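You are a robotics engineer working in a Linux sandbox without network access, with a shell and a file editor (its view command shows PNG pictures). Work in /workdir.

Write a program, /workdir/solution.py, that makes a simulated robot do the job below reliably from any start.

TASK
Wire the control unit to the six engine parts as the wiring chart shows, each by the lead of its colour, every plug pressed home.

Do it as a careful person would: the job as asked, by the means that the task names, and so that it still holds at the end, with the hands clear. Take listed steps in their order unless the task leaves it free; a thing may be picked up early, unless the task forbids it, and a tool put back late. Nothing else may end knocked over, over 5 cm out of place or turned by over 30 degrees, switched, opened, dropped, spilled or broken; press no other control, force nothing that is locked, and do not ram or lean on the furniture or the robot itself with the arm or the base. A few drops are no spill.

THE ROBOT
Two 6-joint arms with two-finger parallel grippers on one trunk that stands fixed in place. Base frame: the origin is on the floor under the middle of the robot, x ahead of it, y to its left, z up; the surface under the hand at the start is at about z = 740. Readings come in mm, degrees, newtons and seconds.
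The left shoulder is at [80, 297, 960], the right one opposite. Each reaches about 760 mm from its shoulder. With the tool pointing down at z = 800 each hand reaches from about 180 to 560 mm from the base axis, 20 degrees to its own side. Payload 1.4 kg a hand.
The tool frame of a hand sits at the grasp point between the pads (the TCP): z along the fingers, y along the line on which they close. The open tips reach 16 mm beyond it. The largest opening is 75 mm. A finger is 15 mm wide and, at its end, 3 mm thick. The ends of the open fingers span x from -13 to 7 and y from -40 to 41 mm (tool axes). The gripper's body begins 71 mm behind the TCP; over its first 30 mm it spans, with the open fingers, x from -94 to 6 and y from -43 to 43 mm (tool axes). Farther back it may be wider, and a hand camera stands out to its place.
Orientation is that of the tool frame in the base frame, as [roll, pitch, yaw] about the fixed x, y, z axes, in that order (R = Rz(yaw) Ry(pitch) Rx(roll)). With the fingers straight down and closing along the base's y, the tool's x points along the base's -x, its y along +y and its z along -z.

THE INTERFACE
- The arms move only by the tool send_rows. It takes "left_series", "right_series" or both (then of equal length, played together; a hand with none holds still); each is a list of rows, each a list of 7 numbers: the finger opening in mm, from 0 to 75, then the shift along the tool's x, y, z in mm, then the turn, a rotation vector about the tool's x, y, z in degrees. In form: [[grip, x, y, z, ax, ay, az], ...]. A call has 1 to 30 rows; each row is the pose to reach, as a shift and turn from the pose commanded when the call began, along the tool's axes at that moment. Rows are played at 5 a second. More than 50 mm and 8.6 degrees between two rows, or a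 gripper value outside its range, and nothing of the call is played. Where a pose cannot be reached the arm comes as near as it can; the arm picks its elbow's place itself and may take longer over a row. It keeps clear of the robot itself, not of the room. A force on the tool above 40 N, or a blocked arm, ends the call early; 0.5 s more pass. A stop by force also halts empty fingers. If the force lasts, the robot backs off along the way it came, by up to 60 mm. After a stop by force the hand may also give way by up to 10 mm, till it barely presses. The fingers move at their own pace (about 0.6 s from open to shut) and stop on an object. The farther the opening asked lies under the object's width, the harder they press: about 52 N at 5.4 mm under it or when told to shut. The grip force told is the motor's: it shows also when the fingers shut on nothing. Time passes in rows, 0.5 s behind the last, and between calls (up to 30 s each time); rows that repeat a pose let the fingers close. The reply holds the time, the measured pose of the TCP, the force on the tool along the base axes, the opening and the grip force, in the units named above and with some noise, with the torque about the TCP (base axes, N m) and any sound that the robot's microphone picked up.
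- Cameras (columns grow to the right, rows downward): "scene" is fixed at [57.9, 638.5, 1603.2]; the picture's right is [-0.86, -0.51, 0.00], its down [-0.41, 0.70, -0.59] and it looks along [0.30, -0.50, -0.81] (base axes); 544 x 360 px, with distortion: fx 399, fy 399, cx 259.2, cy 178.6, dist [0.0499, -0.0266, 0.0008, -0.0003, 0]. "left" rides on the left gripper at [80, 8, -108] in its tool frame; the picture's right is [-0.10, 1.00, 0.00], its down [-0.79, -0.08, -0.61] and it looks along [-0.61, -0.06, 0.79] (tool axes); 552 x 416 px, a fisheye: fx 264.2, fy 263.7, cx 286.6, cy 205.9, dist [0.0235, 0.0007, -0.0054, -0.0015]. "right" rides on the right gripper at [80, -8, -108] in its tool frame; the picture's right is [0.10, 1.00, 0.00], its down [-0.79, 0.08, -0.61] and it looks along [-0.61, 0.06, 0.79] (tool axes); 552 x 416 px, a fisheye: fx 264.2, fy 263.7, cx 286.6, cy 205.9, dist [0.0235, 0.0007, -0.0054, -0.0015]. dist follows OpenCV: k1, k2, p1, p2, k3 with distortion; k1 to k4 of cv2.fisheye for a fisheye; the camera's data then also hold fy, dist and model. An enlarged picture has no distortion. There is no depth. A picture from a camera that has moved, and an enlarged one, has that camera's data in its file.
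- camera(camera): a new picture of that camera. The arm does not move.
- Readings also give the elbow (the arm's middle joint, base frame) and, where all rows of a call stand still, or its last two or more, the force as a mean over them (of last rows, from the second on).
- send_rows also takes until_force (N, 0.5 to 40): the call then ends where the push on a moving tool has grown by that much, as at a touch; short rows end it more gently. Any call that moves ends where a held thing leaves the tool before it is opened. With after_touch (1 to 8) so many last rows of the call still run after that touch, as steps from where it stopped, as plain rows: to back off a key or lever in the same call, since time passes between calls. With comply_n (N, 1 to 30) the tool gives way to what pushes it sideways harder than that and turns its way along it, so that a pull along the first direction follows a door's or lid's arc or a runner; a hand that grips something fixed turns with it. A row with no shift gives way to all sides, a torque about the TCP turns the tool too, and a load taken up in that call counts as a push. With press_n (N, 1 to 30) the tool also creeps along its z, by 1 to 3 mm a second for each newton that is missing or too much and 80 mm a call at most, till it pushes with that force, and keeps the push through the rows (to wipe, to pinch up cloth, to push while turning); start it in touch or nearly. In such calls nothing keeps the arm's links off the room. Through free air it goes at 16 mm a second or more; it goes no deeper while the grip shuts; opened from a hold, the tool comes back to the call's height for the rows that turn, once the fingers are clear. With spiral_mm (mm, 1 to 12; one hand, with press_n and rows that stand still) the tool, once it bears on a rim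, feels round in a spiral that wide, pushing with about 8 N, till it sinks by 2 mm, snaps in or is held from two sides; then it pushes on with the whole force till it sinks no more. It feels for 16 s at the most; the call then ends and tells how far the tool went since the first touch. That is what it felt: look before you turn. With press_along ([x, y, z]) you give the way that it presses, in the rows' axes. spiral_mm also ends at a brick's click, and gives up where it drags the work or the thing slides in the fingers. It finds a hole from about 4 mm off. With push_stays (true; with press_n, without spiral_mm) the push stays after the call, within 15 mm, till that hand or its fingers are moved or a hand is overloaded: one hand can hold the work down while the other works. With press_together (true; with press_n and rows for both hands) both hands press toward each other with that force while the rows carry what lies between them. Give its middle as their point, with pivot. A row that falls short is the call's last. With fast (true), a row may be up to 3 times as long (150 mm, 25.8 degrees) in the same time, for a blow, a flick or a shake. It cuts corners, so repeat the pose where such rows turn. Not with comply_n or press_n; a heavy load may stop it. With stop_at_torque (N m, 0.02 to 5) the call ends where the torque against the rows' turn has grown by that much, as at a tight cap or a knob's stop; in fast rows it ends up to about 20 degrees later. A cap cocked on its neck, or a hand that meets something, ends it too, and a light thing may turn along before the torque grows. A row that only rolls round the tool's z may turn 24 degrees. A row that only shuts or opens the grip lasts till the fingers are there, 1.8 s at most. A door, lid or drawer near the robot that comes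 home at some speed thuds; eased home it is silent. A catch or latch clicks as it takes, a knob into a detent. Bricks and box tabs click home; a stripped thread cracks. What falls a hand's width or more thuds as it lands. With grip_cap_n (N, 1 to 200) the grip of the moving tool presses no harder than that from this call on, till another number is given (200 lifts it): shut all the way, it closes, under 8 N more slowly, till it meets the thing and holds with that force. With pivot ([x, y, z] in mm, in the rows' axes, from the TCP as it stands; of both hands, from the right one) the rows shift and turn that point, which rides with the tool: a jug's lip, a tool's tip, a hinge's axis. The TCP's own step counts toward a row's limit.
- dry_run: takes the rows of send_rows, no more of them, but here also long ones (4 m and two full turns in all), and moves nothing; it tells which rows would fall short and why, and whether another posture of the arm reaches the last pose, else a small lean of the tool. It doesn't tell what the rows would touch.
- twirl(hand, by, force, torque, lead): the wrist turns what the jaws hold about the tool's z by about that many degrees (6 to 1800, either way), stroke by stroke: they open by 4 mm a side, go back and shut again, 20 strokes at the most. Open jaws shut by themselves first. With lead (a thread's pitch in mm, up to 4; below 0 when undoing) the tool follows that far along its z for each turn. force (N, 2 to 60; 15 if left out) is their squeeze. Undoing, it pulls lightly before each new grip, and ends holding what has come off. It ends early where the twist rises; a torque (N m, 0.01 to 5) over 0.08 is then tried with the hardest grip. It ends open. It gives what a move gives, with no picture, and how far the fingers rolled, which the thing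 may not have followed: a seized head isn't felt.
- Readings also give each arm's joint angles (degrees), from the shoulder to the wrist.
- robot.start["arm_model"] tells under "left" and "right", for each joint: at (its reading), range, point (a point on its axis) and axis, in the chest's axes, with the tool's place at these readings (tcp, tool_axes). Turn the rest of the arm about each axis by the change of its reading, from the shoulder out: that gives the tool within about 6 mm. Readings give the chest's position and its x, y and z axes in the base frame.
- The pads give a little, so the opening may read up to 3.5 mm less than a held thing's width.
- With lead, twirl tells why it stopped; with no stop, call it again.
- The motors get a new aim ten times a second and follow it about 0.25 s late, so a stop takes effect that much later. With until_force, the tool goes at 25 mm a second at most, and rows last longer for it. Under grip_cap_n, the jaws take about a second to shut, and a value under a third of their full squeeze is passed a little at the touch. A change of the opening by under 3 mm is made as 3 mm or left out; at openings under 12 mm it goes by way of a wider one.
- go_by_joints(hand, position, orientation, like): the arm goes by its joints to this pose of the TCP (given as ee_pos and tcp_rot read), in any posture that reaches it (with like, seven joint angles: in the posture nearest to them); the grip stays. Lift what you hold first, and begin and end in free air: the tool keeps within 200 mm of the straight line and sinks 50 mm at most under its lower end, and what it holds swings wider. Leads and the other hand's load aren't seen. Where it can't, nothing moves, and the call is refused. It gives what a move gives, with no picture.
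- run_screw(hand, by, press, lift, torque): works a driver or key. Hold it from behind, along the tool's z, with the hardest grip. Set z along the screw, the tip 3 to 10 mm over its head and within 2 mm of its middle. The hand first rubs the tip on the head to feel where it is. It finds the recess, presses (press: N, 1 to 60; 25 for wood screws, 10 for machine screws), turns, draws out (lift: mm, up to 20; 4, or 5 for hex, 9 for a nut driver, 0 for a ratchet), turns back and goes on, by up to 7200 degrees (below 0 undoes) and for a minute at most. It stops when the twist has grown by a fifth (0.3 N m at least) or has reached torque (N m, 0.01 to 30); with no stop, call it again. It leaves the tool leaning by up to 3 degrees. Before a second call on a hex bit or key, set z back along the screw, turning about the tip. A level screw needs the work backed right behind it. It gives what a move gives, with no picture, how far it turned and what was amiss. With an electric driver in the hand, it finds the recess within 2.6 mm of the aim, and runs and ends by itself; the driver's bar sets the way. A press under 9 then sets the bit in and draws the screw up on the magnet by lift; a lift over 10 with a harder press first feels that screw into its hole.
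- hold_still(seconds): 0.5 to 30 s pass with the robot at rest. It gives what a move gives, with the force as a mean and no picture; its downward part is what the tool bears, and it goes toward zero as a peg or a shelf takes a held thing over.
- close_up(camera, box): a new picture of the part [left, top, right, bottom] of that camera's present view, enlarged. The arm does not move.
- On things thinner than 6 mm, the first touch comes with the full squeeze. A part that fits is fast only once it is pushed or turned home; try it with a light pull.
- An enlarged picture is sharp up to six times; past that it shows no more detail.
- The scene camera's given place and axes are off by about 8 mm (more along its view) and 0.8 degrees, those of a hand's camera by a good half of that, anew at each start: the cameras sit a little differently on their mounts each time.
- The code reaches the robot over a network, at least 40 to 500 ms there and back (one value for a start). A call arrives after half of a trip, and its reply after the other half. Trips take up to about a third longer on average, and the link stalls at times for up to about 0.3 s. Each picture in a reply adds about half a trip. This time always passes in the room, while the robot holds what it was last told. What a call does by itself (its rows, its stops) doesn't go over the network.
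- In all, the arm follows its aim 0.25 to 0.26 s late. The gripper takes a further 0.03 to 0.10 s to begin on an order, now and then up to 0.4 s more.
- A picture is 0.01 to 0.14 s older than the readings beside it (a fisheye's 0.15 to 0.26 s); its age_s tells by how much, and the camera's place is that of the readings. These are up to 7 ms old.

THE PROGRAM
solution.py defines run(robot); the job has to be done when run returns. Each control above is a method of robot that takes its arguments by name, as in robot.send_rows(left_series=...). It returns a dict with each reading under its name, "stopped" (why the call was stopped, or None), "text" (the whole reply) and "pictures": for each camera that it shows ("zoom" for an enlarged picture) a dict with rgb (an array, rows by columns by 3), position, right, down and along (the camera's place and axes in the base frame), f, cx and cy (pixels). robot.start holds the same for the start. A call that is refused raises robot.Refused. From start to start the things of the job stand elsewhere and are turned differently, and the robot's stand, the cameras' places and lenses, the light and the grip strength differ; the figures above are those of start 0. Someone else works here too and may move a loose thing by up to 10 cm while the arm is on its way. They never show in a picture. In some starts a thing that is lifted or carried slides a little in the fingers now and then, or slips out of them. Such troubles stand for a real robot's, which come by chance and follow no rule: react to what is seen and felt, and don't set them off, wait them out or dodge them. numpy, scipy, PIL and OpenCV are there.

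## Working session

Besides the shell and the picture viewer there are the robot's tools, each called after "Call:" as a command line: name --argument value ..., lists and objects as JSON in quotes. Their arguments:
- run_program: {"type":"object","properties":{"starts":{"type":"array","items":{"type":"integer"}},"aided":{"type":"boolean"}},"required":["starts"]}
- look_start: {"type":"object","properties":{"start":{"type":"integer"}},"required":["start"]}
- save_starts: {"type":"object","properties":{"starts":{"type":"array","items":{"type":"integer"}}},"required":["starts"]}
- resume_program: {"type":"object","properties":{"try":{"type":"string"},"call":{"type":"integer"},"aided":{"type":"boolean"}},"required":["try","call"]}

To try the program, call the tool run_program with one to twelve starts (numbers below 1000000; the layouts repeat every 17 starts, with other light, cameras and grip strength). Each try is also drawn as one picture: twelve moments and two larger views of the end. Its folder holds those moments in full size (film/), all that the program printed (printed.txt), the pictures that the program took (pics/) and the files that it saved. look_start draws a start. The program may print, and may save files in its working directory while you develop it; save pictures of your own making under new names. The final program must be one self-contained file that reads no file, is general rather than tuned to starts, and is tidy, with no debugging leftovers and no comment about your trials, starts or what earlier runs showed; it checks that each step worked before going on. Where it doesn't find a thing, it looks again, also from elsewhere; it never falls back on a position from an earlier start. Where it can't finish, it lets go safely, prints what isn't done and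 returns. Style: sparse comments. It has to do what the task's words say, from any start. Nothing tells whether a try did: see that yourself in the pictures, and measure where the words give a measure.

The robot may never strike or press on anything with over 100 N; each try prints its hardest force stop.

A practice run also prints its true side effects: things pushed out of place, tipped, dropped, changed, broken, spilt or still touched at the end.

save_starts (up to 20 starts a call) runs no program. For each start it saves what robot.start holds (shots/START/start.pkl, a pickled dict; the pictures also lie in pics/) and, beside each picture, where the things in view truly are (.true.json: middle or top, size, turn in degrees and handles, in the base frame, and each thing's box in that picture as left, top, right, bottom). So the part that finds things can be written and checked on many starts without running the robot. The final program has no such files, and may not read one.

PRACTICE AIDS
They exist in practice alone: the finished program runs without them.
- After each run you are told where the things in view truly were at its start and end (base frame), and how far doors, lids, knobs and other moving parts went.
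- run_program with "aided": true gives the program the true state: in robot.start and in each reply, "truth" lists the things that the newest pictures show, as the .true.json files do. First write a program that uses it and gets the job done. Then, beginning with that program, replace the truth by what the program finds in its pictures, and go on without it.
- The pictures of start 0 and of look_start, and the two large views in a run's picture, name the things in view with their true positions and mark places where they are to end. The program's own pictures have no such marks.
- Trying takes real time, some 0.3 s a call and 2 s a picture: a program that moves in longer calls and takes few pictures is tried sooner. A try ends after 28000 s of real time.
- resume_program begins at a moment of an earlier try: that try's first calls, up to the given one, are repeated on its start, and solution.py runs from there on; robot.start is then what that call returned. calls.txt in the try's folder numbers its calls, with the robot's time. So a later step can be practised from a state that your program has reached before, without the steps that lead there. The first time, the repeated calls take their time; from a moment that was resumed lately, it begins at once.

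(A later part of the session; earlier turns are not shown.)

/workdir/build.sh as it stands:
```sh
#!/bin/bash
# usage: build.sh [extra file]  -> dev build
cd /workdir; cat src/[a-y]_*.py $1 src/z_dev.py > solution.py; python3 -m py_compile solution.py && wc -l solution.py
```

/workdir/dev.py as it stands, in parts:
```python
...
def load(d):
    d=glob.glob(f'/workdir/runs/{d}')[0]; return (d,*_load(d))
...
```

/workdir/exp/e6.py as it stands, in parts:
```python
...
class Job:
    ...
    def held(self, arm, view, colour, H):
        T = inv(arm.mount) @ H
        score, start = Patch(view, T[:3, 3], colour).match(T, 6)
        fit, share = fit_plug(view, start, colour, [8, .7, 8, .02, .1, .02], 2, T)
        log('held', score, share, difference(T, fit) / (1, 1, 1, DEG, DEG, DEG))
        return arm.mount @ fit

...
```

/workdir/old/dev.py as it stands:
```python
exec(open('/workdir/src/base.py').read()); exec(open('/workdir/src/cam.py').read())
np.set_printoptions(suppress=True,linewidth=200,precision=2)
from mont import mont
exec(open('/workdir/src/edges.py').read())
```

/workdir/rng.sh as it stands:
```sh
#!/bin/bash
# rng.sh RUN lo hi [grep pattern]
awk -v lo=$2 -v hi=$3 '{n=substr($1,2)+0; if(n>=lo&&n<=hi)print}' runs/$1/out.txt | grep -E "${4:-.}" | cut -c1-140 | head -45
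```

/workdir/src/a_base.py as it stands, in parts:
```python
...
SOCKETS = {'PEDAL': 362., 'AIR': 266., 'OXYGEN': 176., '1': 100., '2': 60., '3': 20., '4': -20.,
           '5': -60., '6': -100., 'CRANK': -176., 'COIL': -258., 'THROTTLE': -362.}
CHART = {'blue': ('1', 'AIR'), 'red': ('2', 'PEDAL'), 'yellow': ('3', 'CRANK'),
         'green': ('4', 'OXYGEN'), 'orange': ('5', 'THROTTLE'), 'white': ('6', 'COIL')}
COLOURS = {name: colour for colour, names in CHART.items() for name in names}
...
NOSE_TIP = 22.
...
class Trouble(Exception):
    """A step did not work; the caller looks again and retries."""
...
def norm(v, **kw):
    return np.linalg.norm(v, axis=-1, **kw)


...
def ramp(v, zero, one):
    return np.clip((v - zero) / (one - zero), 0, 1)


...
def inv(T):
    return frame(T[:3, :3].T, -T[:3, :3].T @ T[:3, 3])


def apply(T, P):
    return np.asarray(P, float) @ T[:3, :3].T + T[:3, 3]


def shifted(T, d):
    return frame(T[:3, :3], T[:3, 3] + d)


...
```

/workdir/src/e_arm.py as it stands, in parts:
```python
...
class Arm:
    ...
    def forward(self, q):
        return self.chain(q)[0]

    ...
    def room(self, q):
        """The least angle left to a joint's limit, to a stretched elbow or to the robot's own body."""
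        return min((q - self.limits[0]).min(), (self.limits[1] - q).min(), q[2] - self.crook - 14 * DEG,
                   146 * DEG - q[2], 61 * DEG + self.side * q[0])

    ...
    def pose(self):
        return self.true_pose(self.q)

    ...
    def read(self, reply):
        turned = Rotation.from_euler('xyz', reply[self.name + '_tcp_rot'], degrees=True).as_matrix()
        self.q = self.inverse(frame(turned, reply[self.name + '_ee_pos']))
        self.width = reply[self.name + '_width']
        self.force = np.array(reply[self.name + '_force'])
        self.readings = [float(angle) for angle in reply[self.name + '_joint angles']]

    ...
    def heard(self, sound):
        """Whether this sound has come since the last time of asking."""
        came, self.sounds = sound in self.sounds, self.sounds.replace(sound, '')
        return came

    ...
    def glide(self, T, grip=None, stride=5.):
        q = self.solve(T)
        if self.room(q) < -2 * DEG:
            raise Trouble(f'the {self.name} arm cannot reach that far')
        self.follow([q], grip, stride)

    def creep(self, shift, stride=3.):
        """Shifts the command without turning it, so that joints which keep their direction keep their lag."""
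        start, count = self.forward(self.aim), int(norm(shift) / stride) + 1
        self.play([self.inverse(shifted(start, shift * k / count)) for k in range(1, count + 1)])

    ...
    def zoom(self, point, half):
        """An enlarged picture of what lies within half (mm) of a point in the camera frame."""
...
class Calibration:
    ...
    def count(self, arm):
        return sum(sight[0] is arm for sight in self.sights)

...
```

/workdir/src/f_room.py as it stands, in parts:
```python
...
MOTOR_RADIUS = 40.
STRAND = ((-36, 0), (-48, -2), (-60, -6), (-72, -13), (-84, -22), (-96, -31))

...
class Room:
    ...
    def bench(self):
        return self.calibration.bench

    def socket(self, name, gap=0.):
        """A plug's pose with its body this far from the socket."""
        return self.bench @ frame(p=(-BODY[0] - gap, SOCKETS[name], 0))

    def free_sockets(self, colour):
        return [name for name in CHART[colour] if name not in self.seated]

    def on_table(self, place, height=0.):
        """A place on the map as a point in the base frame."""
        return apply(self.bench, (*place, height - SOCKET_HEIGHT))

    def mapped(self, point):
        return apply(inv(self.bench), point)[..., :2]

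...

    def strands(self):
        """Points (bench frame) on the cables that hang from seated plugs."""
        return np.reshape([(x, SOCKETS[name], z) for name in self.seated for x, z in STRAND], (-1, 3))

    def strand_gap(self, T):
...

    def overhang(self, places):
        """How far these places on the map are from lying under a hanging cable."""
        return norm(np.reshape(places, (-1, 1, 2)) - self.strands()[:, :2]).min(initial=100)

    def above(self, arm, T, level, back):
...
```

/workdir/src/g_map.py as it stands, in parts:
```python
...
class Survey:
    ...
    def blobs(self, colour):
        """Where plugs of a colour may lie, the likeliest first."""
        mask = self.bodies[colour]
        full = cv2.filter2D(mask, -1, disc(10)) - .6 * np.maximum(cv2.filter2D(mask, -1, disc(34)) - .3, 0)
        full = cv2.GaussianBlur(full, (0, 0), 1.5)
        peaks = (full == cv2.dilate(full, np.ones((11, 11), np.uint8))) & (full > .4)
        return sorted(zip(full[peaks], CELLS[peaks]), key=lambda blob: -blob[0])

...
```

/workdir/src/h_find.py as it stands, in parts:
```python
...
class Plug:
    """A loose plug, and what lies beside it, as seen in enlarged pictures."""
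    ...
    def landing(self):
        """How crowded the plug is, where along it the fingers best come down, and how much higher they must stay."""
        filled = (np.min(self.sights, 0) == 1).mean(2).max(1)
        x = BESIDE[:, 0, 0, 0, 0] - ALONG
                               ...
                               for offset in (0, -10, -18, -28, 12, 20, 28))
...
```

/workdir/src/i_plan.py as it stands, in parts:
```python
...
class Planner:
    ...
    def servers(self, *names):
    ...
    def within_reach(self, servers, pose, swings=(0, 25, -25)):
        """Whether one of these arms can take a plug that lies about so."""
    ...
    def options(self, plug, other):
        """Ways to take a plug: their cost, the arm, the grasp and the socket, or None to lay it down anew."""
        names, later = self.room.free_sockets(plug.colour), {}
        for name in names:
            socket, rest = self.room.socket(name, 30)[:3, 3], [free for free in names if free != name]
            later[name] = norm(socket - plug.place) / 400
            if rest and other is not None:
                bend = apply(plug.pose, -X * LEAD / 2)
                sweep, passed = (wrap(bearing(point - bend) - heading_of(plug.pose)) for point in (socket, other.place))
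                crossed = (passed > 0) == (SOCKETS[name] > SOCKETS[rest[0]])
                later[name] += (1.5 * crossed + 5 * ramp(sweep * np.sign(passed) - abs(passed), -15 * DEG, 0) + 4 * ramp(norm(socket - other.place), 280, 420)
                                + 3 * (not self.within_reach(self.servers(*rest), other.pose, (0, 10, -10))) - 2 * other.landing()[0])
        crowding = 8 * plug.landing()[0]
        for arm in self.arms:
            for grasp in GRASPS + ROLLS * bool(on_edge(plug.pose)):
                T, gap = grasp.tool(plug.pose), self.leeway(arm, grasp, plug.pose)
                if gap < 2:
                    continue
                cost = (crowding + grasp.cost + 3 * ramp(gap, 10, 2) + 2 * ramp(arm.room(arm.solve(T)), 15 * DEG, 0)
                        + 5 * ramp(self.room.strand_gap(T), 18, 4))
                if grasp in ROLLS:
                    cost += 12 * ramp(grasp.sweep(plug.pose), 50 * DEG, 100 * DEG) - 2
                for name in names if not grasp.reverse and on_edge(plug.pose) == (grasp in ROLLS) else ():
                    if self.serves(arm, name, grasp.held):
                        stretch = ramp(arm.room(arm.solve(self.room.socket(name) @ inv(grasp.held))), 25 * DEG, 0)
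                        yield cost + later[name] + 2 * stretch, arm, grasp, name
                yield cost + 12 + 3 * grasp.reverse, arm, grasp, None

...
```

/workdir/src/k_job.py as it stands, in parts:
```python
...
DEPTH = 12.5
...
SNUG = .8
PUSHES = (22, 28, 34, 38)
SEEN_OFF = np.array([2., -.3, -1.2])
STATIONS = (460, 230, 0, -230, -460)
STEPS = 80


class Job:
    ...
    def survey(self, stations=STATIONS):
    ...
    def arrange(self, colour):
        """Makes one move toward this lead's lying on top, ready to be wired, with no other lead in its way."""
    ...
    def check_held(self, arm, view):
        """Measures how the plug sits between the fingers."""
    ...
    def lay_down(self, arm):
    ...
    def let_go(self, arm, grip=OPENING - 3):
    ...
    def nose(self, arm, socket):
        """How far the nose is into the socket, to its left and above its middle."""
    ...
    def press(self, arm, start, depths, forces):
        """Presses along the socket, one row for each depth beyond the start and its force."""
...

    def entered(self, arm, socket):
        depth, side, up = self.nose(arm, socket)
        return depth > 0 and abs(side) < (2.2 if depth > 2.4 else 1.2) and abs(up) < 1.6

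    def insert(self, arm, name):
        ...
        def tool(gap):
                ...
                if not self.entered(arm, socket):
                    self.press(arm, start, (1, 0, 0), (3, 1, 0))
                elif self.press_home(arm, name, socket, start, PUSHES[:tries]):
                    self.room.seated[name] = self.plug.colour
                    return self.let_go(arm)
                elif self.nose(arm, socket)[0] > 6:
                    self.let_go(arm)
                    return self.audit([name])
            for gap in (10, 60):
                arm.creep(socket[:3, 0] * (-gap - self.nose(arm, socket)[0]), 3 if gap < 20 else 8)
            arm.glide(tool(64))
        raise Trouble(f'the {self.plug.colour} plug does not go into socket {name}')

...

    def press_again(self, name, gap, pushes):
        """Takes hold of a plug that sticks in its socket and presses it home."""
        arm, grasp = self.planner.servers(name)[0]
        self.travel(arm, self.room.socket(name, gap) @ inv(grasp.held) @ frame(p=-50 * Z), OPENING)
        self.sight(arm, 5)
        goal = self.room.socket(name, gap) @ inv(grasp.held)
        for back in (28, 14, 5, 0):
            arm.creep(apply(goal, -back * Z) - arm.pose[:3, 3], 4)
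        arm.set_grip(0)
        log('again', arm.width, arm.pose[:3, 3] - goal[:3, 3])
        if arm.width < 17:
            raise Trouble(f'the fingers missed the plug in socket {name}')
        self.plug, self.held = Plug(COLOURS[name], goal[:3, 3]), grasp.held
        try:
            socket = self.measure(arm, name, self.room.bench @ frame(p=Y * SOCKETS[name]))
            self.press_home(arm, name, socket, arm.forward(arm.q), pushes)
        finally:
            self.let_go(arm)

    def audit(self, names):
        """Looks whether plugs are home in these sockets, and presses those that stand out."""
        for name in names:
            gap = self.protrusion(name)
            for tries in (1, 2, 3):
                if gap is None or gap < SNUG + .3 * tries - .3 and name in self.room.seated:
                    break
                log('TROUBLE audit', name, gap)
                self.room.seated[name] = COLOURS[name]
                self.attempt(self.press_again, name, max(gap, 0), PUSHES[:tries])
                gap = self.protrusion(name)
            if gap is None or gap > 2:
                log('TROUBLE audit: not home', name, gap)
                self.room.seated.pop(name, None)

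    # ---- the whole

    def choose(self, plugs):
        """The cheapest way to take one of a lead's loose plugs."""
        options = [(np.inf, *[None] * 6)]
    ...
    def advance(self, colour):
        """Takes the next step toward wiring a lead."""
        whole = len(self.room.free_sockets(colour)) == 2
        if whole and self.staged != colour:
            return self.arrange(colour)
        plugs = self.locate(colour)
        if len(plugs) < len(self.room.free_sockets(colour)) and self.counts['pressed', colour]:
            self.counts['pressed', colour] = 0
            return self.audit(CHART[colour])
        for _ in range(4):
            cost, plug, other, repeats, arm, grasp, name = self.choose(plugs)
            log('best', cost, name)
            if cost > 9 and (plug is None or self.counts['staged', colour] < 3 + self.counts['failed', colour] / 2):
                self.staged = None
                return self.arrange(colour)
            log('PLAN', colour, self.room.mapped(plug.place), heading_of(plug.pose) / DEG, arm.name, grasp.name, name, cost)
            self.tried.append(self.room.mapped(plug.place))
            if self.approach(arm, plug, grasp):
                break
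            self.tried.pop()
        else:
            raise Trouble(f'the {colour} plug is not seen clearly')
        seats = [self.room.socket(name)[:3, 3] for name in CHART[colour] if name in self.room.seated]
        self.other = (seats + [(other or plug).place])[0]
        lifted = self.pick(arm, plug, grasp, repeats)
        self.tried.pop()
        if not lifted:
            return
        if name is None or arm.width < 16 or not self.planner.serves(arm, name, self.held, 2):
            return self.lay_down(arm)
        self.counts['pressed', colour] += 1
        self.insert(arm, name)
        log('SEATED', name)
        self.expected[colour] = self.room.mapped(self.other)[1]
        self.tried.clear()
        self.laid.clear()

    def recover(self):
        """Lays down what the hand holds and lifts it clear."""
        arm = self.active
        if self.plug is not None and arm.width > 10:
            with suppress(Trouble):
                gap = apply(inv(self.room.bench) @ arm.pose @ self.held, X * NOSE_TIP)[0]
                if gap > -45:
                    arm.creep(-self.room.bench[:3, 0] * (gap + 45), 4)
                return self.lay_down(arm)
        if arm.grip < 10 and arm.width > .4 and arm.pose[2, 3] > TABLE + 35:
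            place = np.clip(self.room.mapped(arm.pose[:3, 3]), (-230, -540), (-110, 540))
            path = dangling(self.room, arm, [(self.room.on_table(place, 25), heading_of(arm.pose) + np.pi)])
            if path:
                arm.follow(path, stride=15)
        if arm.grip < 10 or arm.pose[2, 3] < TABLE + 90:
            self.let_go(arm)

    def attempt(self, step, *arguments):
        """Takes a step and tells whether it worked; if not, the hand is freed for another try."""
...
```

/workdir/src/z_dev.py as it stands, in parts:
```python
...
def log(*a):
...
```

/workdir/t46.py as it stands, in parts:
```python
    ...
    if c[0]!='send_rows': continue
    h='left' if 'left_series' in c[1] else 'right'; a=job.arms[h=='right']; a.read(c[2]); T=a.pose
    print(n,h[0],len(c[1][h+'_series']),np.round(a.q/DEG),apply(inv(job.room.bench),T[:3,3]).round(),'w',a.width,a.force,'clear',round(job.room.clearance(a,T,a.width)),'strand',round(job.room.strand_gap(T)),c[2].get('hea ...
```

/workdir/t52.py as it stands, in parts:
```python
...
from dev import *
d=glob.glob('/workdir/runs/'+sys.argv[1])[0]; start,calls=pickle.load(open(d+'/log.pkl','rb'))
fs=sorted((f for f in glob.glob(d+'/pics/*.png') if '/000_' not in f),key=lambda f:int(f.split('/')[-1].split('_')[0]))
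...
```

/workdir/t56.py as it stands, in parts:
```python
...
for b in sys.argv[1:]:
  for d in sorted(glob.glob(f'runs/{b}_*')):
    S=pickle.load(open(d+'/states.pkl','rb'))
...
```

View /workdir/v/m.png

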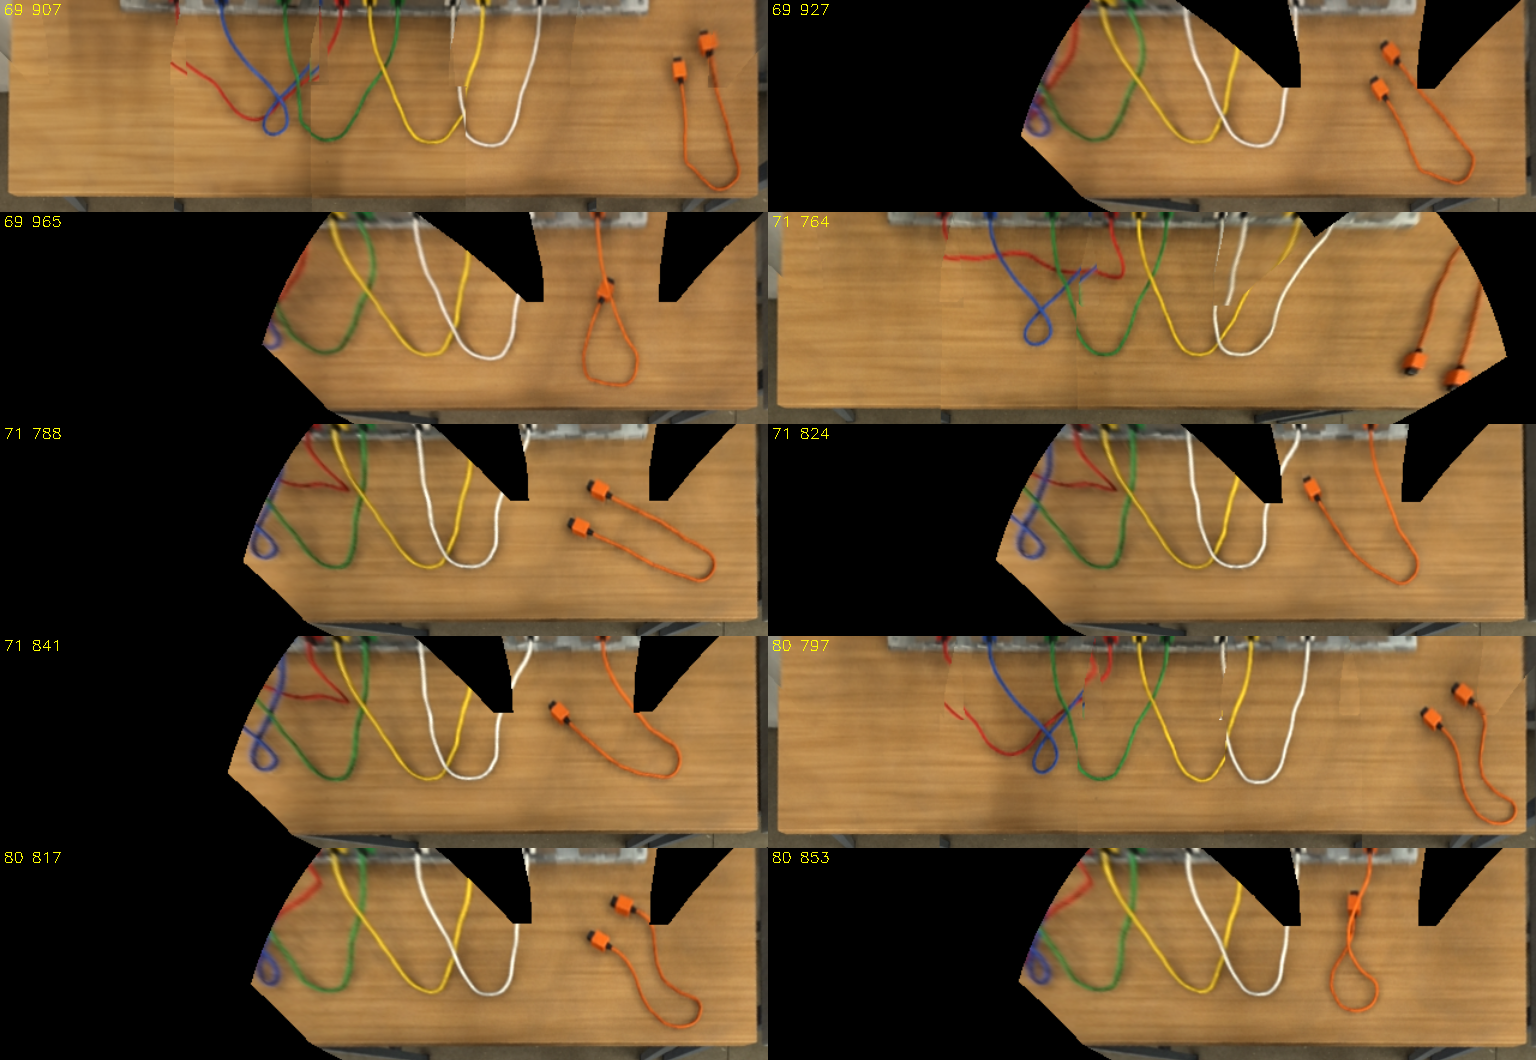

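```bash
cd /workdir && python3 - <<'E'
import re
def sub(f,a,b):
    s=open(f).read(); assert s.count(a)==1,(f,a,s.count(a)); open(f,'w').write(s.replace(a,b))
sub('src/f_room.py',"(-84, -22), (-96, -31))","(-84, -22), (-96, -31), (-108, -38))")
sub('src/f_room.py','''    def strands(self):
        """Points (bench frame) on the cables that hang from seated plugs."""
        return np.reshape([(x, SOCKETS[name], z) for name in self.seated for x, z in STRAND], (-1, 3))
''','''    def strands(self, names=None):
        """Points (bench frame) on the cables that hang from these sockets, or from all that hold a plug."""
        return np.reshape([(x, SOCKETS[name], z) for name in names or self.seated for x, z in STRAND], (-1, 3))
''')
sub('src/f_room.py','''    def overhang(self, places):
        """How far these places on the map are from lying under a hanging cable."""
        return norm(np.reshape(places, (-1, 1, 2)) - self.strands()[:, :2]).min(initial=100)
''','''    def overhang(self, places, names=None):
        """How far these places on the map are from lying under a hanging cable."""
        return norm(np.reshape(places, (-1, 1, 2)) - self.strands(names)[:, :2]).min(initial=100)
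''')
sub('src/i_plan.py','''                                + 3 * (not self.within_reach(self.servers(*rest), other.pose, (0, 10, -10))) - 2 * other.landing()[0])
''','''                                + 3 * (not self.within_reach(self.servers(*rest), other.pose, (0, 10, -10))) - 2 * other.landing()[0]
                                + 5 * ramp(self.room.overhang(self.room.mapped(apply(other.pose, [0 * X, 30 * X])), [name]), 30, 10))
''')
sub('src/k_job.py','''    def press_again(self, name, gap, pushes):
        """Takes hold of a plug that sticks in its socket and presses it home."""
        arm, grasp''','''    def take_seated(self, name, gap):
        """Takes hold of a plug that sticks in its socket; returns the arm."""
        arm, grasp''')
sub('src/k_job.py','''        self.plug, self.held = Plug(COLOURS[name], goal[:3, 3]), grasp.held
        try:
''','''        self.plug, self.held = Plug(COLOURS[name], goal[:3, 3]), grasp.held
        return arm

    def unplug(self, name, gap=0.):
        """Pulls a plug out and lays it down, so that its lead can be wired afresh."""
        colour = COLOURS[name]
        ends = [self.room.socket(end)[:3, 3] for end in CHART[colour] if end != name and end in self.room.seated]
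        ends += [self.room.on_table(place) for _, place in self.map.blobs(colour)] + [self.room.socket(name)[:3, 3]]
        arm, self.other = self.take_seated(name, gap), ends[0]
        start = arm.pose
        self.press(arm, arm.forward(arm.q), np.linspace(0, -16, 16), np.linspace(0, -24, 16))
        log('TROUBLE unplug', name, arm.pose[:3, 3] - start[:3, 3], arm.width)
        if norm(arm.pose[:3, 3] - start[:3, 3]) < DEPTH or arm.width < 17:
            self.let_go(arm)
            raise Trouble(f'the plug does not come out of socket {name}')
        arm.heard('pop')
        del self.room.seated[name]
        self.staged, self.counts['staged', colour] = None, 0
        arm.glide(shifted(start, -50 * self.room.bench[:3, 0]))
        self.check_held(arm, arm.zoom(apply(inv(arm.mount), self.held[:3, 3]), 40))
        self.lay_down(arm)

    def press_again(self, name, gap, pushes):
        arm = self.take_seated(name, gap)
        try:
''')
sub('src/k_job.py','''            if gap is None or gap > 2:
                log('TROUBLE audit: not home', name, gap)
                self.room.seated.pop(name, None)
''','''            if gap is not None and gap > 2:
                self.attempt(self.unplug, name, gap)
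            if gap is None or gap > 2:
                log('TROUBLE audit: not home', name, gap)
                self.room.seated.pop(name, None)
''')
sub('src/k_job.py','''        whole = len(self.room.free_sockets(colour)) == 2
        if whole and self.staged != colour:
            return self.arrange(colour)
''','''        seated = [name for name in CHART[colour] if name in self.room.seated]
        self.counts['half', colour] = (self.counts['half', colour] + 1) * len(seated)
        if self.counts['half', colour] > PATIENCE:
            self.counts['half', colour] = 0
            return self.unplug(seated[0])
        if not seated and self.staged != colour:
            return self.arrange(colour)
''')
sub('src/k_job.py','''        seats = [self.room.socket(name)[:3, 3] for name in CHART[colour] if name in self.room.seated]
        self.other = (seats + [(other or plug).place])[0]
''','''        self.other = self.room.socket(seated[0])[:3, 3] if seated else (other or plug).place
''')
sub('src/k_job.py',"STEPS = 80\n","STEPS = 80\nPATIENCE = 7\n")
sub('src/k_job.py','''        self.tried.clear()
        self.laid.clear()
''','''        self.counts['half', colour] = 0
        self.tried.clear()
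        self.laid.clear()
''')
E
grep -n "STEP" runs/042_start69/out.txt | sed -n 20,34p; cat x1.py; cat > x2.py <<'E'
DBG = True
STEPS = 12
PATIENCE = 0
_adv0 = Job.advance
def _adv1(self, colour):
    global PATIENCE
    if self.map is None: self.survey()
    try: return _adv0(self, colour)
    finally: PATIENCE = 7
Job.advance = _adv1
E
./build.sh x2.py; cat resume.txt
```

```text
383:[714] STEP yellow
417:[754] STEP yellow
450:[790] STEP white
457:[819] STEP white
491:[858] STEP white
524:[897] STEP orange
530:[926] STEP orange
564:[964] STEP orange
620:[1018] STEP audit
636:[1047] STEP orange
643:[1072] STEP audit
649:[1081] STEP orange
660:[1116] STEP orange
671:[1154] STEP orange
682:[1192] STEP orange

DBG = True
STEPS = 2
2375 solution.py
038_start63 239
038_start147 593
038_start113 438
031_start62 530
```

```bash
cd /workdir && printf '042_start69 1047\n042_start69 926\n042_start69 964\n' > resume.txt
```

```text
(no output)
```

Call:
resume_program --try "042_start69" --call 1047

```text
start 69: the program ran to its end; ended at 1925 s after 191 calls; force stops 1, the hardest at 40 N; side effects: none; picture: runs/043_start69/film.png
truly, at the start (base frame, mm): blue lead middle [426.0, -221.0, 743.0]; blue plug middle [454.0, -94.0, 747.0], turned -23.0 degrees; blue plug middle [497.0, -112.0, 747.0], turned -23.0 degrees; red lead middle [497.0, 116.0, 743.0]; red plug middle [442.0, 234.0, 747.0], turned 15.0 degrees; red plug middle [486.0, 246.0, 747.0], turned 15.0 degrees; yellow lead middle [295.0, -236.0, 743.0]; yellow plug middle [320.0, -108.0, 747.0], turned -22.0 degrees; yellow plug middle [363.0, -125.0, 747.0], turned -22.0 degrees; green lead middle [410.0, 472.0, 745.0]; green plug middle [323.0, 376.0, 747.0], turned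 147.0 degrees; green plug middle [360.0, 352.0, 748.0], turned 146.0 degrees; orange lead middle [247.0, 114.0, 741.0]; orange plug middle [287.0, -10.0, 747.0], turned -152.0 degrees; orange plug middle [327.0, 11.0, 747.0], turned -152.0 degrees; white lead middle [379.0, 466.0, 744.0]
truly, at the end (base frame, mm): blue lead middle [423.0, 321.0, 765.0]; blue plug middle [529.0, 240.0, 788.0], turned -90.0 degrees; blue plug middle [529.0, 406.0, 788.0], turned -90.0 degrees; red lead middle [430.0, 352.0, 765.0]; red plug middle [529.0, 502.0, 788.0], turned -90.0 degrees; red plug middle [529.0, 200.0, 788.0], turned -91.0 degrees; yellow lead middle [411.0, 66.0, 764.0]; yellow plug middle [529.0, 160.0, 788.0], turned -90.0 degrees; yellow plug middle [529.0, -36.0, 788.0], turned -91.0 degrees; green lead middle [414.0, 224.0, 760.0]; green plug middle [529.0, 120.0, 788.0], turned -90.0 degrees; green plug middle [529.0, 316.0, 788.0], turned -89.0 degrees; orange lead middle [431.0, -56.0, 779.0]; orange plug middle [529.0, -222.0, 788.0], turned -90.0 degrees; orange plug middle [529.0, 80.0, 788.0], turned -90.0 degrees; white lead middle [408.0, -38.0, 764.0]
All twelve plugs are home.
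```

```bash
cd /workdir; ./rng.sh 043_start69 1040 1300 'PLAN|TROUBLE|HEARD|SEATED|lay|grip|lag|again|press|best'; python3 t52.py 043_start69 4 0.75 1047 1105
```

```text
[1066] again 19.0 [2.29 1.47 2.26]
[1067] HEARD pop
[1067] press 0.0 [-151.12   24.28  -27.85] [ 5.7 -1.7  5.5] False
[1067] TROUBLE unplug 5 [-151.12   24.28  -27.85] 19.0
[1070] lay [-100. -315.] [-29.66   0.    -0.  ] 19.0
[1091] PLAN stage orange right [-256.78 -329.1 ] ([-250. -530.] 50.0 225.0 0.0 1.51 50.36 50.36)
[1113] best 2.64 THROTTLE
[1113] PLAN orange [ -83.27 -367.64] 63.02 right (31 False 0) THROTTLE 2.64
[1124] grip 19.0
[1144] press 5 [ 4.58 -0.33  0.66] [-4.8 -0.5 -0.4] False
[1146] HEARD snap
[1146] press 22.0 [ 7.48  2.57 -1.01] [-3.2 -1.2  1.3] snap
[1148] SEATED THROTTLE
[1151] best 14.24 None
[1162] PLAN stage orange right [-271.7  -396.43] ([-145. -380.] -50.0 90.0 0.4 5.39 -13.26 -13.26)
[1170] TROUBLE the right arm stopped short: stopped in row 1 (right hand): the force on the tool passed its limit at 40 N (the readings are 
[1176] best 6.28 5
[1176] PLAN orange [-212.61 -330.01] 46.1 right (38 False 20) 5 6.28
[1186] grip 19.0
[1206] press 5 [ 4.24 -0.8   0.24] [-10.5  -5.    0.5] False
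[1208] HEARD snap
[1208] press 22.0 [5.78 0.73 0.06] [0.4 0.5 2.1] snap
[1210] SEATED 5
```

View /workdir/v/m.png

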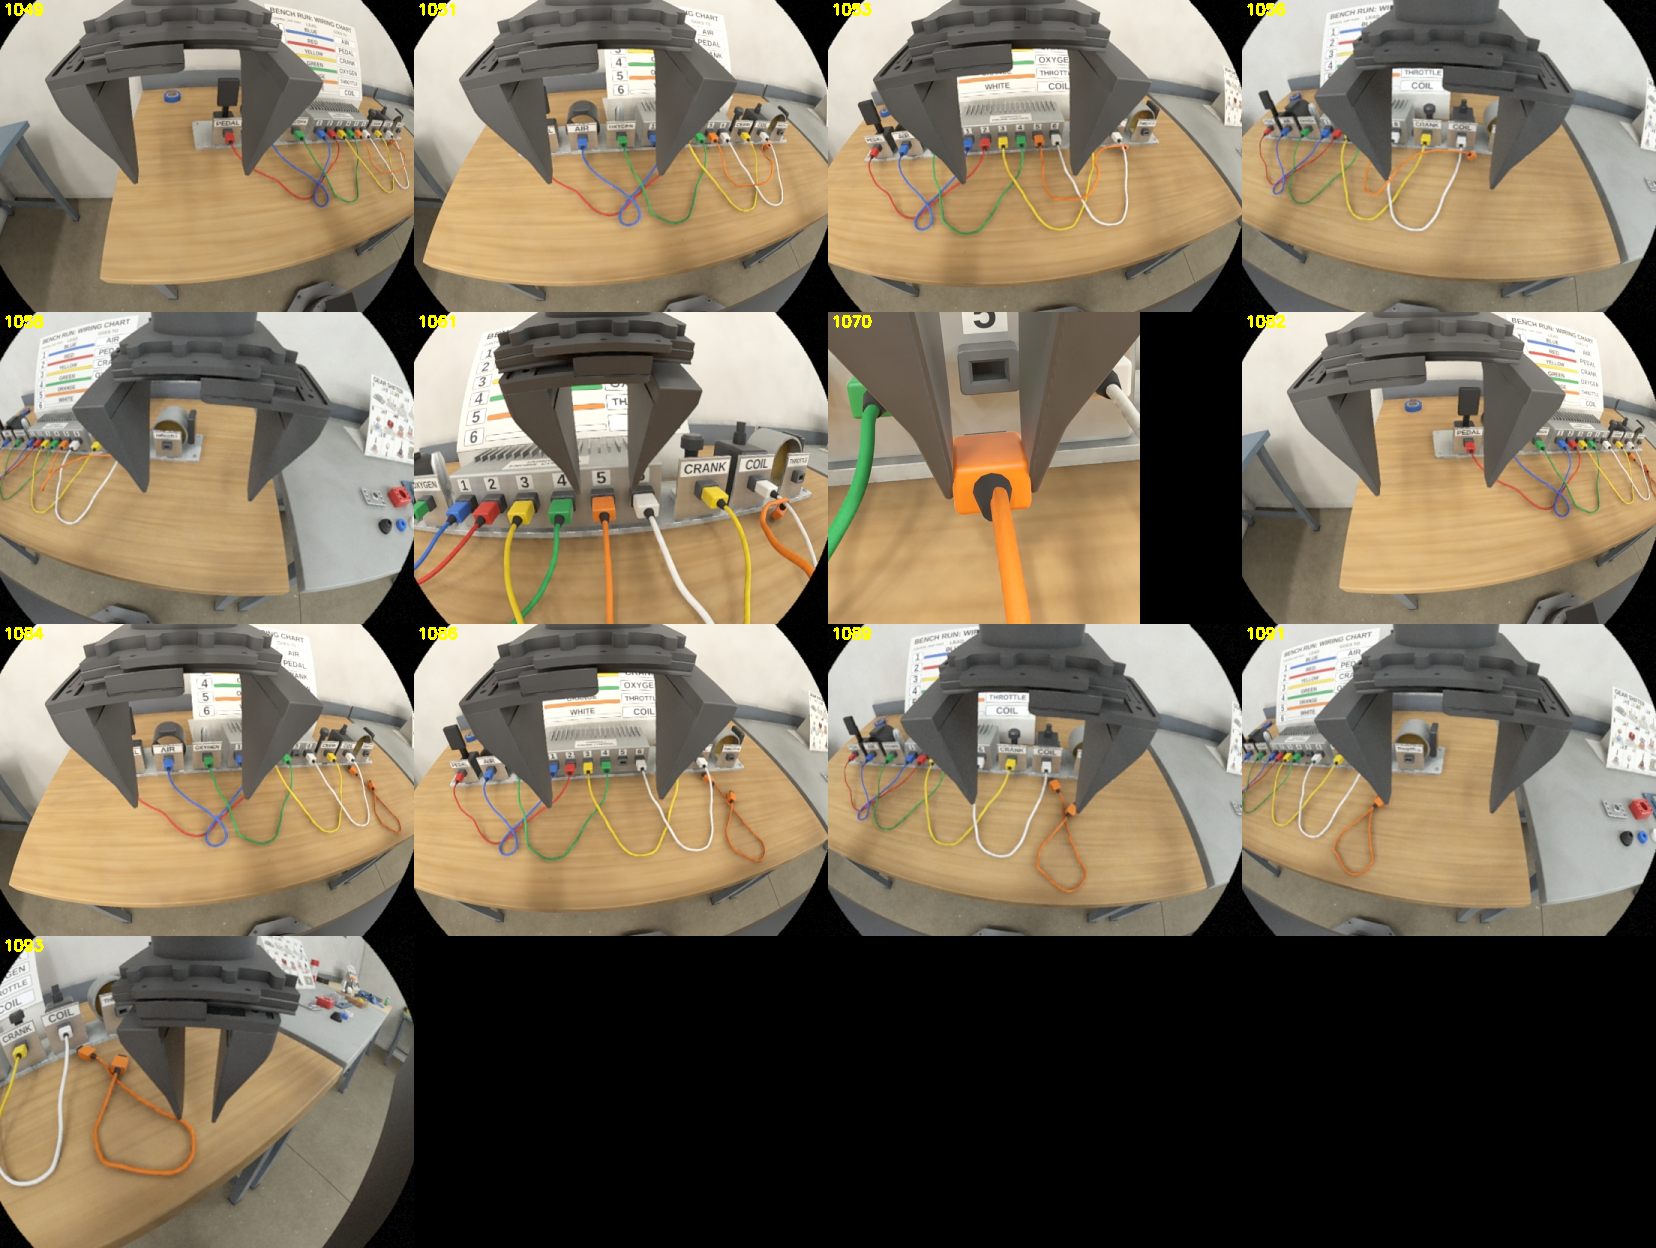

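```bash
cd /workdir && cat > t58.py <<'E'
from dev import *
for b in sys.argv[1:]:
  for d in sorted(glob.glob(f'runs/{b}_*')):
    start,calls=pickle.load(open(d+'/log.pkl','rb'))
    L=open(d+'/out.txt').read().split('\n')
    for i,(n,kw,r) in enumerate(calls):
        if r.get('stopped') and 'force' in str(r['stopped']):
            arm='left' if 'left_series' in kw else 'right'
            rows=kw.get(arm+'_series')
            prev=[c[2] for c in calls[:i] if arm+'_force' in c[2]][-1]
            ctx=[l for l in L if l.startswith('[') and int(l[1:l.index(']')])<=i][-1]
            print(d[5:],i+1,n,str(r['stopped'])[:18],len(rows or []),np.round(rows[-1],1) if rows else '', 'z',prev[arm+'_ee_pos'][2],'F0',prev[arm+'_force'],'F1',r[arm+'_force'],'w',prev[arm+'_width'],r[arm+'_width'],'|',ctx[:70])
E
python3 t58.py 031 038 042 043
```

```text
031_start56 454 send_rows stopped in row 1 ( 4 [0. 0. 0. 0. 0. 0. 0.] z 770.6 F0 [-3.2, 4.6, 14.3] F1 [0.5, -0.3, 0.8] w 33.9 23.4 | [453] down 0.0 0 0.0 [0.25 0.1  2.29] [-3.2  4.6 14.3]
031_start61 680 send_rows stopped in row 9 ( 23 [ 0.  -2.9 -0.3 -3.5 -0.   1.3 -0.9] z 798.8 F0 [-2.3, 0.0, 1.3] F1 [-6.1, -3.2, 0.1] w 18.9 18.9 | [679] nose [ 2.6  -0.72  0.65] [-0.48  1.72  1.2 ] [-2.3  0.   1.3]
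031_start79 404 send_rows stopped in row 1 ( 4 [0. 0. 0. 0. 0. 0. 0.] z 756.1 F0 [-2.7, -3.0, 16.4] F1 [-0.2, -0.2, -0.6] w 22.2 4.6 | [399] recentre 0.66 [-1  1] 0.0
031_start79 721 send_rows stopped in row 1 ( 4 [0. 0. 0. 0. 0. 0. 0.] z 756.9 F0 [-11.2, 5.7, 15.4] F1 [-0.5, 0.7, 0.6] w 34.1 13.1 | [720] down 0.0 0 0.0 [-0.77  1.98  0.02] [-11.2   5.7  15.4]
031_start79 1690 send_rows stopped in row 1 ( 4 [0. 0. 0. 0. 0. 0. 0.] z 768.4 F0 [-0.8, -1.5, 1.5] F1 [0.7, 3.0, 0.5] w 34.6 6.0 | [1689] down 0.0 0 4.0 [-0.13  0.22  0.92] [-0.8 -1.5  1.5]
031_start96 92 send_rows stopped in row 1 ( 4 [0. 0. 0. 0. 0. 0. 0.] z 756.2 F0 [-2.8, 1.9, 13.2] F1 [-0.7, 0.2, 0.6] w 22.0 4.2 | [87] recentre 0.85 [-2  1] 0.0
031_start96 456 send_rows stopped in row 1 ( 4 [0. 0. 0. 0. 0. 0. 0.] z 760.4 F0 [-8.4, 4.2, 14.5] F1 [0.3, -0.5, 3.2] w 33.8 18.2 | [455] down 0.0 0 0.0 [-1.68 -1.91  0.96] [-8.4  4.2 14.5]
038_start113 1140 send_rows stopped in row 1 ( 4 [0. 0. 0. 0. 0. 0. 0.] z 761.8 F0 [-10.6, -10.1, 14.3] F1 [2.4, 1.0, 1.5] w 34.5 19.1 | [1139] down 0.34 -28 0.0 [-10.82   0.96  -1.78] [-10.6 -10.1  14.3]
038_start130 1388 send_rows stopped in row 1 ( 4 [0. 0. 0. 0. 0. 0. 0.] z 766.6 F0 [-11.5, -0.8, 12.9] F1 [0.9, 1.0, 0.5] w 33.8 19.1 | [1387] down 0.25 -10 0.0 [-5.69 -1.61  0.22] [-11.5  -0.8  12.9]
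038_start147 893 send_rows stopped in row 1 ( 4 [0. 0. 0. 0. 0. 0. 0.] z 765.7 F0 [0.9, 7.5, 9.3] F1 [0.2, -0.2, 0.8] w 23.7 20.6 | [892] tip [  2.85 -13.33  -3.47] [0.9 7.5 9.3] 23.7
042_start109 245 send_rows stopped in row 1 ( 4 [0. 0. 0. 0. 0. 0. 0.] z 759.9 F0 [-1.2, -1.1, 9.6] F1 [0.7, -0.6, -0.4] w 34.5 22.3 | [244] down 0.0 0 0.0 [ 0.29 -0.26  1.86] [-1.2 -1.1  9.6]
042_start164 45 send_rows stopped in row 1 ( 4 [0. 0. 0. 0. 0. 0. 0.] z 756.7 F0 [-2.9, -3.9, 15.0] F1 [0.5, -0.5, 1.2] w 21.8 5.4 | [40] recentre 0.67 [-1  5] 0.0
042_start164 593 send_rows stopped in row 3 ( 3 [ 0.   6.2 -0.1  5.1 -0.  -0.   0. ] z 760.9 F0 [-2.8, 2.0, 6.1] F1 [-0.7, 0.4, 0.1] w 19.6 19.9 | [588] light 19.5
042_start68 261 send_rows stopped in row 7 ( 16 [ 0.  35.9 -7.  -1.5  1.   7.9 -2.7] z 796.8 F0 [-7.2, -2.2, -0.5] F1 [1.1, 0.2, 0.1] w 19.1 19.1 | [260] nose [5.12 0.16 0.07] [ 0.15 -0.5   0.22] [-7.2 -2.2 -0.5]
042_start71 193 send_rows stopped in row 8 ( 8 [  0.   50.8  -1.4 -37.8   0.    0.   -0. ] z 816.5 F0 [2.9, 2.1, 0.9] F1 [-0.9, -0.8, 0.2] w 18.8 18.8 | [191] nose [ 5.64 -0.39  0.16] [ 1.9   0.77 -0.01] [-4.5 -0.9  1. ]
042_start71 194 send_rows stopped in row 13  14 [  0.   34.8  -1.6 -40.1   0.    0.    0. ] z 817.3 F0 [-0.9, -0.8, 0.2] F1 [-2.8, -1.9, 0.2] w 18.8 18.8 | [193] TROUBLE the left arm stopped short: stopped in row 8 (left hand)
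043_start69 1170 send_rows stopped in row 1 ( 4 [0. 0. 0. 0. 0. 0. 0.] z 756.5 F0 [-1.7, -0.8, 16.4] F1 [0.9, 0.2, 0.2] w 21.8 5.2 | [1165] recentre 0.88 [-1 -3] 0.0
```

```bash
cd /workdir && ./rng.sh 042_start71 183 262 'PLAN|TROUBLE|HEARD|SEATED|lay|grip|lag|again|press|best|nose|touch|audit'; python3 - <<'E'
from dev import *
start,calls=pickle.load(open('runs/042_start71/log.pkl','rb'))
for i in range(189,198):
    n,kw,r=calls[i]; print(i+1,n,r.get('left_ee_pos'),r.get('left_force'),r.get('left_width'),r.get('heard'),str(r.get('stopped'))[:300], len(kw.get('left_series',[])))
E
python3 t52.py 042_start71 5 0.7 183 200
```

```text
[184] nose [-13.26   0.31   0.43] [ 0.32 -1.35 -0.04] [-3.2 -1.6 -0.2]
[186] nose [-3.35  1.1  -0.54] [ 0.95 -0.03 -0.23] [-4.2 -2.1 -0.3]
[187] touch [ 1.24 -0.04  0.16]
[188] press 5 [ 3.88 -1.26  1.14] [-9.1 -1.9  1.1] False
[189] nose [ 3.52 -1.66  0.25] [ 1.56 -0.41 -0.25] [-9.1 -1.9  1.1]
[190] press 22.0 [ 0.91  1.33 -0.48] [-4.5 -0.9  1. ] False
[191] nose [ 5.64 -0.39  0.16] [ 1.9   0.77 -0.01] [-4.5 -0.9  1. ]
[193] TROUBLE the left arm stopped short: stopped in row 8 (left hand): the force on the tool passed its limit at 40 N (the readings are fro
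[202] best 1.2 PEDAL
[202] PLAN red [-107.76  377.79] 60.22 left (31 False 0) PEDAL 1.2
[210] grip 19.1
[219] nose [-68.68  -0.83  -0.13] [0.1  0.23 0.36] [0.3 0.1 1.6]
[222] nose [-35.78   1.99   0.31] [-0.21 -0.15 -0.29] [-3.8 -3.   0.5]
[224] nose [-23.88   1.3   -0.02] [-0.36 -0.39 -0.09] [-3.6 -0.7  0.5]
[226] nose [-12.19   0.63  -1.03] [-0.28 -0.29  0.09] [-2.7 -0.8  0.1]
[228] nose [-3.83 -0.47 -0.87] [-0.22 -0.07 -0.01] [-3.1 -2.3 -0.1]
[229] touch [ 1.18 -0.12 -0.28]
[230] press 5 [ 4.46 -1.53  1.22] [-8.8 -1.  -0.4] False
[231] nose [ 3.91 -1.49  0.2 ] [-0.36 -0.56 -0.08] [-8.8 -1.  -0.4]
[232] HEARD snap
[232] press 22.0 [ 6.12  1.87 -1.15] [-2.5 -1.3  0.2] snap
[234] SEATED PEDAL
[237] best 2.88 2
[237] PLAN red [-171.83  361.16] 85.77 left (31 False 0) 2 2.88
[245] grip 18.8
[256] nose [-67.52  -4.12  -0.48] [-0.02  0.1   0.65] [ 1.7 -0.9  1.1]
[259] nose [-36.22  -8.39  -0.7 ] [-0.12  0.2   0.13] [-4.7  0.1  0.2]
[261] nose [-22.42  -3.39   0.46] [-0.39  0.05  0.26] [-4.1 -0.5  1. ]
190 send_rows [517.7, 512.1, 816.0] [-4.5, -0.9, 1.0] 19.1 None None 16
191 close_up None None None None None 0
192 send_rows [516.0, 513.9, 816.5] [2.9, 2.1, 0.9] 18.8 None None 5
193 send_rows [510.1, 516.0, 817.3] [-0.9, -0.8, 0.2] 18.8 None stopped in row 8 (left hand): the force on the tool passed its limit at 40 N (the readings are from after the stop); the commanded pose is now the measured one 8
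194 send_rows [504.8, 514.8, 816.2] [-2.8, -1.9, 0.2] 18.8 None stopped in row 13 (left hand): the force on the tool passed its limit at 40 N (the readings are from after the stop); the commanded pose is now the measured one 14
195 send_rows [429.4, 519.4, 787.0] [-5.4, -1.3, 0.2] 18.8 None None 21
196 send_rows [429.2, 519.5, 787.2] [-2.8, -0.7, 0.4] 30.7 None None 4
197 send_rows [416.4, 515.2, 820.8] [1.9, 0.3, -0.9] 30.7 None None 6
198 send_rows [266.9, 492.7, 992.9] [2.2, 2.0, 1.6] 74.9 None None 10
```

View /workdir/v/m.png

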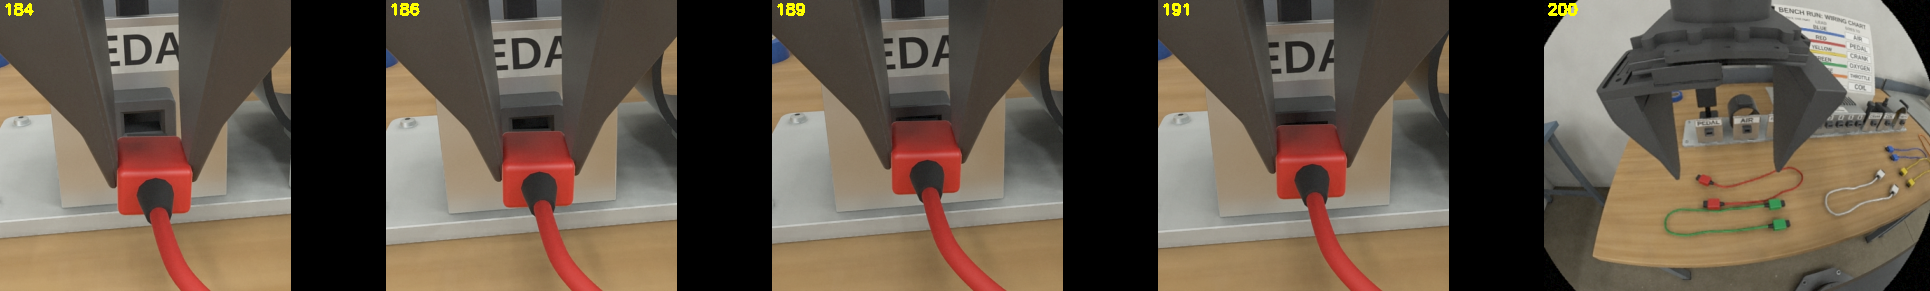

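```bash
cd /workdir && python3 - <<'E'
def sub(f,a,b):
    s=open(f).read(); assert s.count(a)==1,(f,a,s.count(a)); open(f,'w').write(s.replace(a,b))
f='src/k_job.py'
sub(f,'''            for gap in (10, 60):
                arm.creep(socket[:3, 0] * (-gap - self.nose(arm, socket)[0]), 3 if gap < 20 else 8)
            arm.glide(tool(64))
''','''            if not self.withdraw(arm):
                self.let_go(arm)
                return self.audit([name])
            arm.glide(tool(64))
''')
sub(f,'''    def entered(self, arm, socket):''','''    def withdraw(self, arm):
        """Draws the held plug straight back from the sockets, pulling only as hard as it must. Tells whether it came."""
        before, start = arm.pose, arm.forward(arm.q)
        depth = apply(inv(self.room.bench) @ before @ self.held, X * NOSE_TIP)[0]
        for weaker, force in zip((0, *PULLS), PULLS):
            if depth < -4 or norm(arm.pose[:3, 3] - before[:3, 3]) > depth + 3:
                if depth > -45:
                    arm.glide(shifted(before, -self.room.bench[:3, 0] * (depth + 50)), stride=7)
                return True
            self.press(arm, start, np.linspace(min(weaker, 1), 1, 5) * -(depth + 6), -np.linspace(weaker, force, 5))
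        self.press(arm, start, [0] * 5, np.linspace(-force, 0, 5))
        return False

    def entered(self, arm, socket):''')
sub(f,"PUSHES = (22, 28, 34, 38)\n","PUSHES = (22, 28, 34, 38)\nPULLS = (2, 4, 6, 8, 10, 12, 15, 18, 21, 24)\n")
sub(f,'''        start = arm.pose
        self.press(arm, arm.forward(arm.q), np.linspace(0, -16, 16), np.linspace(0, -24, 16))
        log('TROUBLE unplug', name, arm.pose[:3, 3] - start[:3, 3], arm.width)
        if norm(arm.pose[:3, 3] - start[:3, 3]) < DEPTH or arm.width < 17:
''','''        log('TROUBLE unplug', name)
        if not self.withdraw(arm) or arm.width < 17:
''')
sub(f,'''        arm.glide(shifted(start, -50 * self.room.bench[:3, 0]))
''','')
sub(f,'''                gap = apply(inv(self.room.bench) @ arm.pose @ self.held, X * NOSE_TIP)[0]
                if gap > -45:
                    arm.creep(-self.room.bench[:3, 0] * (gap + 45), 4)
                return self.lay_down(arm)
''','''                if self.withdraw(arm):
                    return self.lay_down(arm)
''')
E
sed -n '/def withdraw/,/return False/p' src/k_job.py
```

```text
    def withdraw(self, arm):
        """Draws the held plug straight back from the sockets, pulling only as hard as it must. Tells whether it came."""
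        before, start = arm.pose, arm.forward(arm.q)
        depth = apply(inv(self.room.bench) @ before @ self.held, X * NOSE_TIP)[0]
        for weaker, force in zip((0, *PULLS), PULLS):
            if depth < -4 or norm(arm.pose[:3, 3] - before[:3, 3]) > depth + 3:
                if depth > -45:
                    arm.glide(shifted(before, -self.room.bench[:3, 0] * (depth + 50)), stride=7)
                return True
            self.press(arm, start, np.linspace(min(weaker, 1), 1, 5) * -(depth + 6), -np.linspace(weaker, force, 5))
        self.press(arm, start, [0] * 5, np.linspace(-force, 0, 5))
        return False
```

```bash
cd /workdir && python3 - <<'E'
f='src/k_job.py'
s=open(f).read()
a=s.index("    def withdraw(self, arm):"); b=s.index("    def entered(self")
s=s[:a]+'''    def withdraw(self, arm):
        """Draws the held plug straight back from the sockets, pulling only as hard as it must. Tells whether it came."""
        before, start, force = arm.pose, arm.forward(arm.q), 0.
        depth = apply(inv(self.room.bench) @ before @ self.held, X * NOSE_TIP)[0]
        while norm(arm.pose[:3, 3] - before[:3, 3]) < depth + 4:
            if force >= HARDEST_PULL:
                self.press(arm, start, [0] * 5, np.linspace(-force, 0, 5))
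                return False
            self.press(arm, start, [-depth - 7] * 4, -np.linspace(force, force + 2.5, 4))
            force += 2.5
        if depth > -45:
            arm.glide(shifted(before, -self.room.bench[:3, 0] * (depth + 50)), stride=7)
        return True

'''+s[b:]
s=s.replace("PULLS = (2, 4, 6, 8, 10, 12, 15, 18, 21, 24)\n","HARDEST_PULL = 25.\n")
open(f,'w').write(s)
E
sed -i 's/^STEPS = 12/STEPS = 1/' x2.py; ./build.sh x2.py
```

```text
2386 solution.py
```

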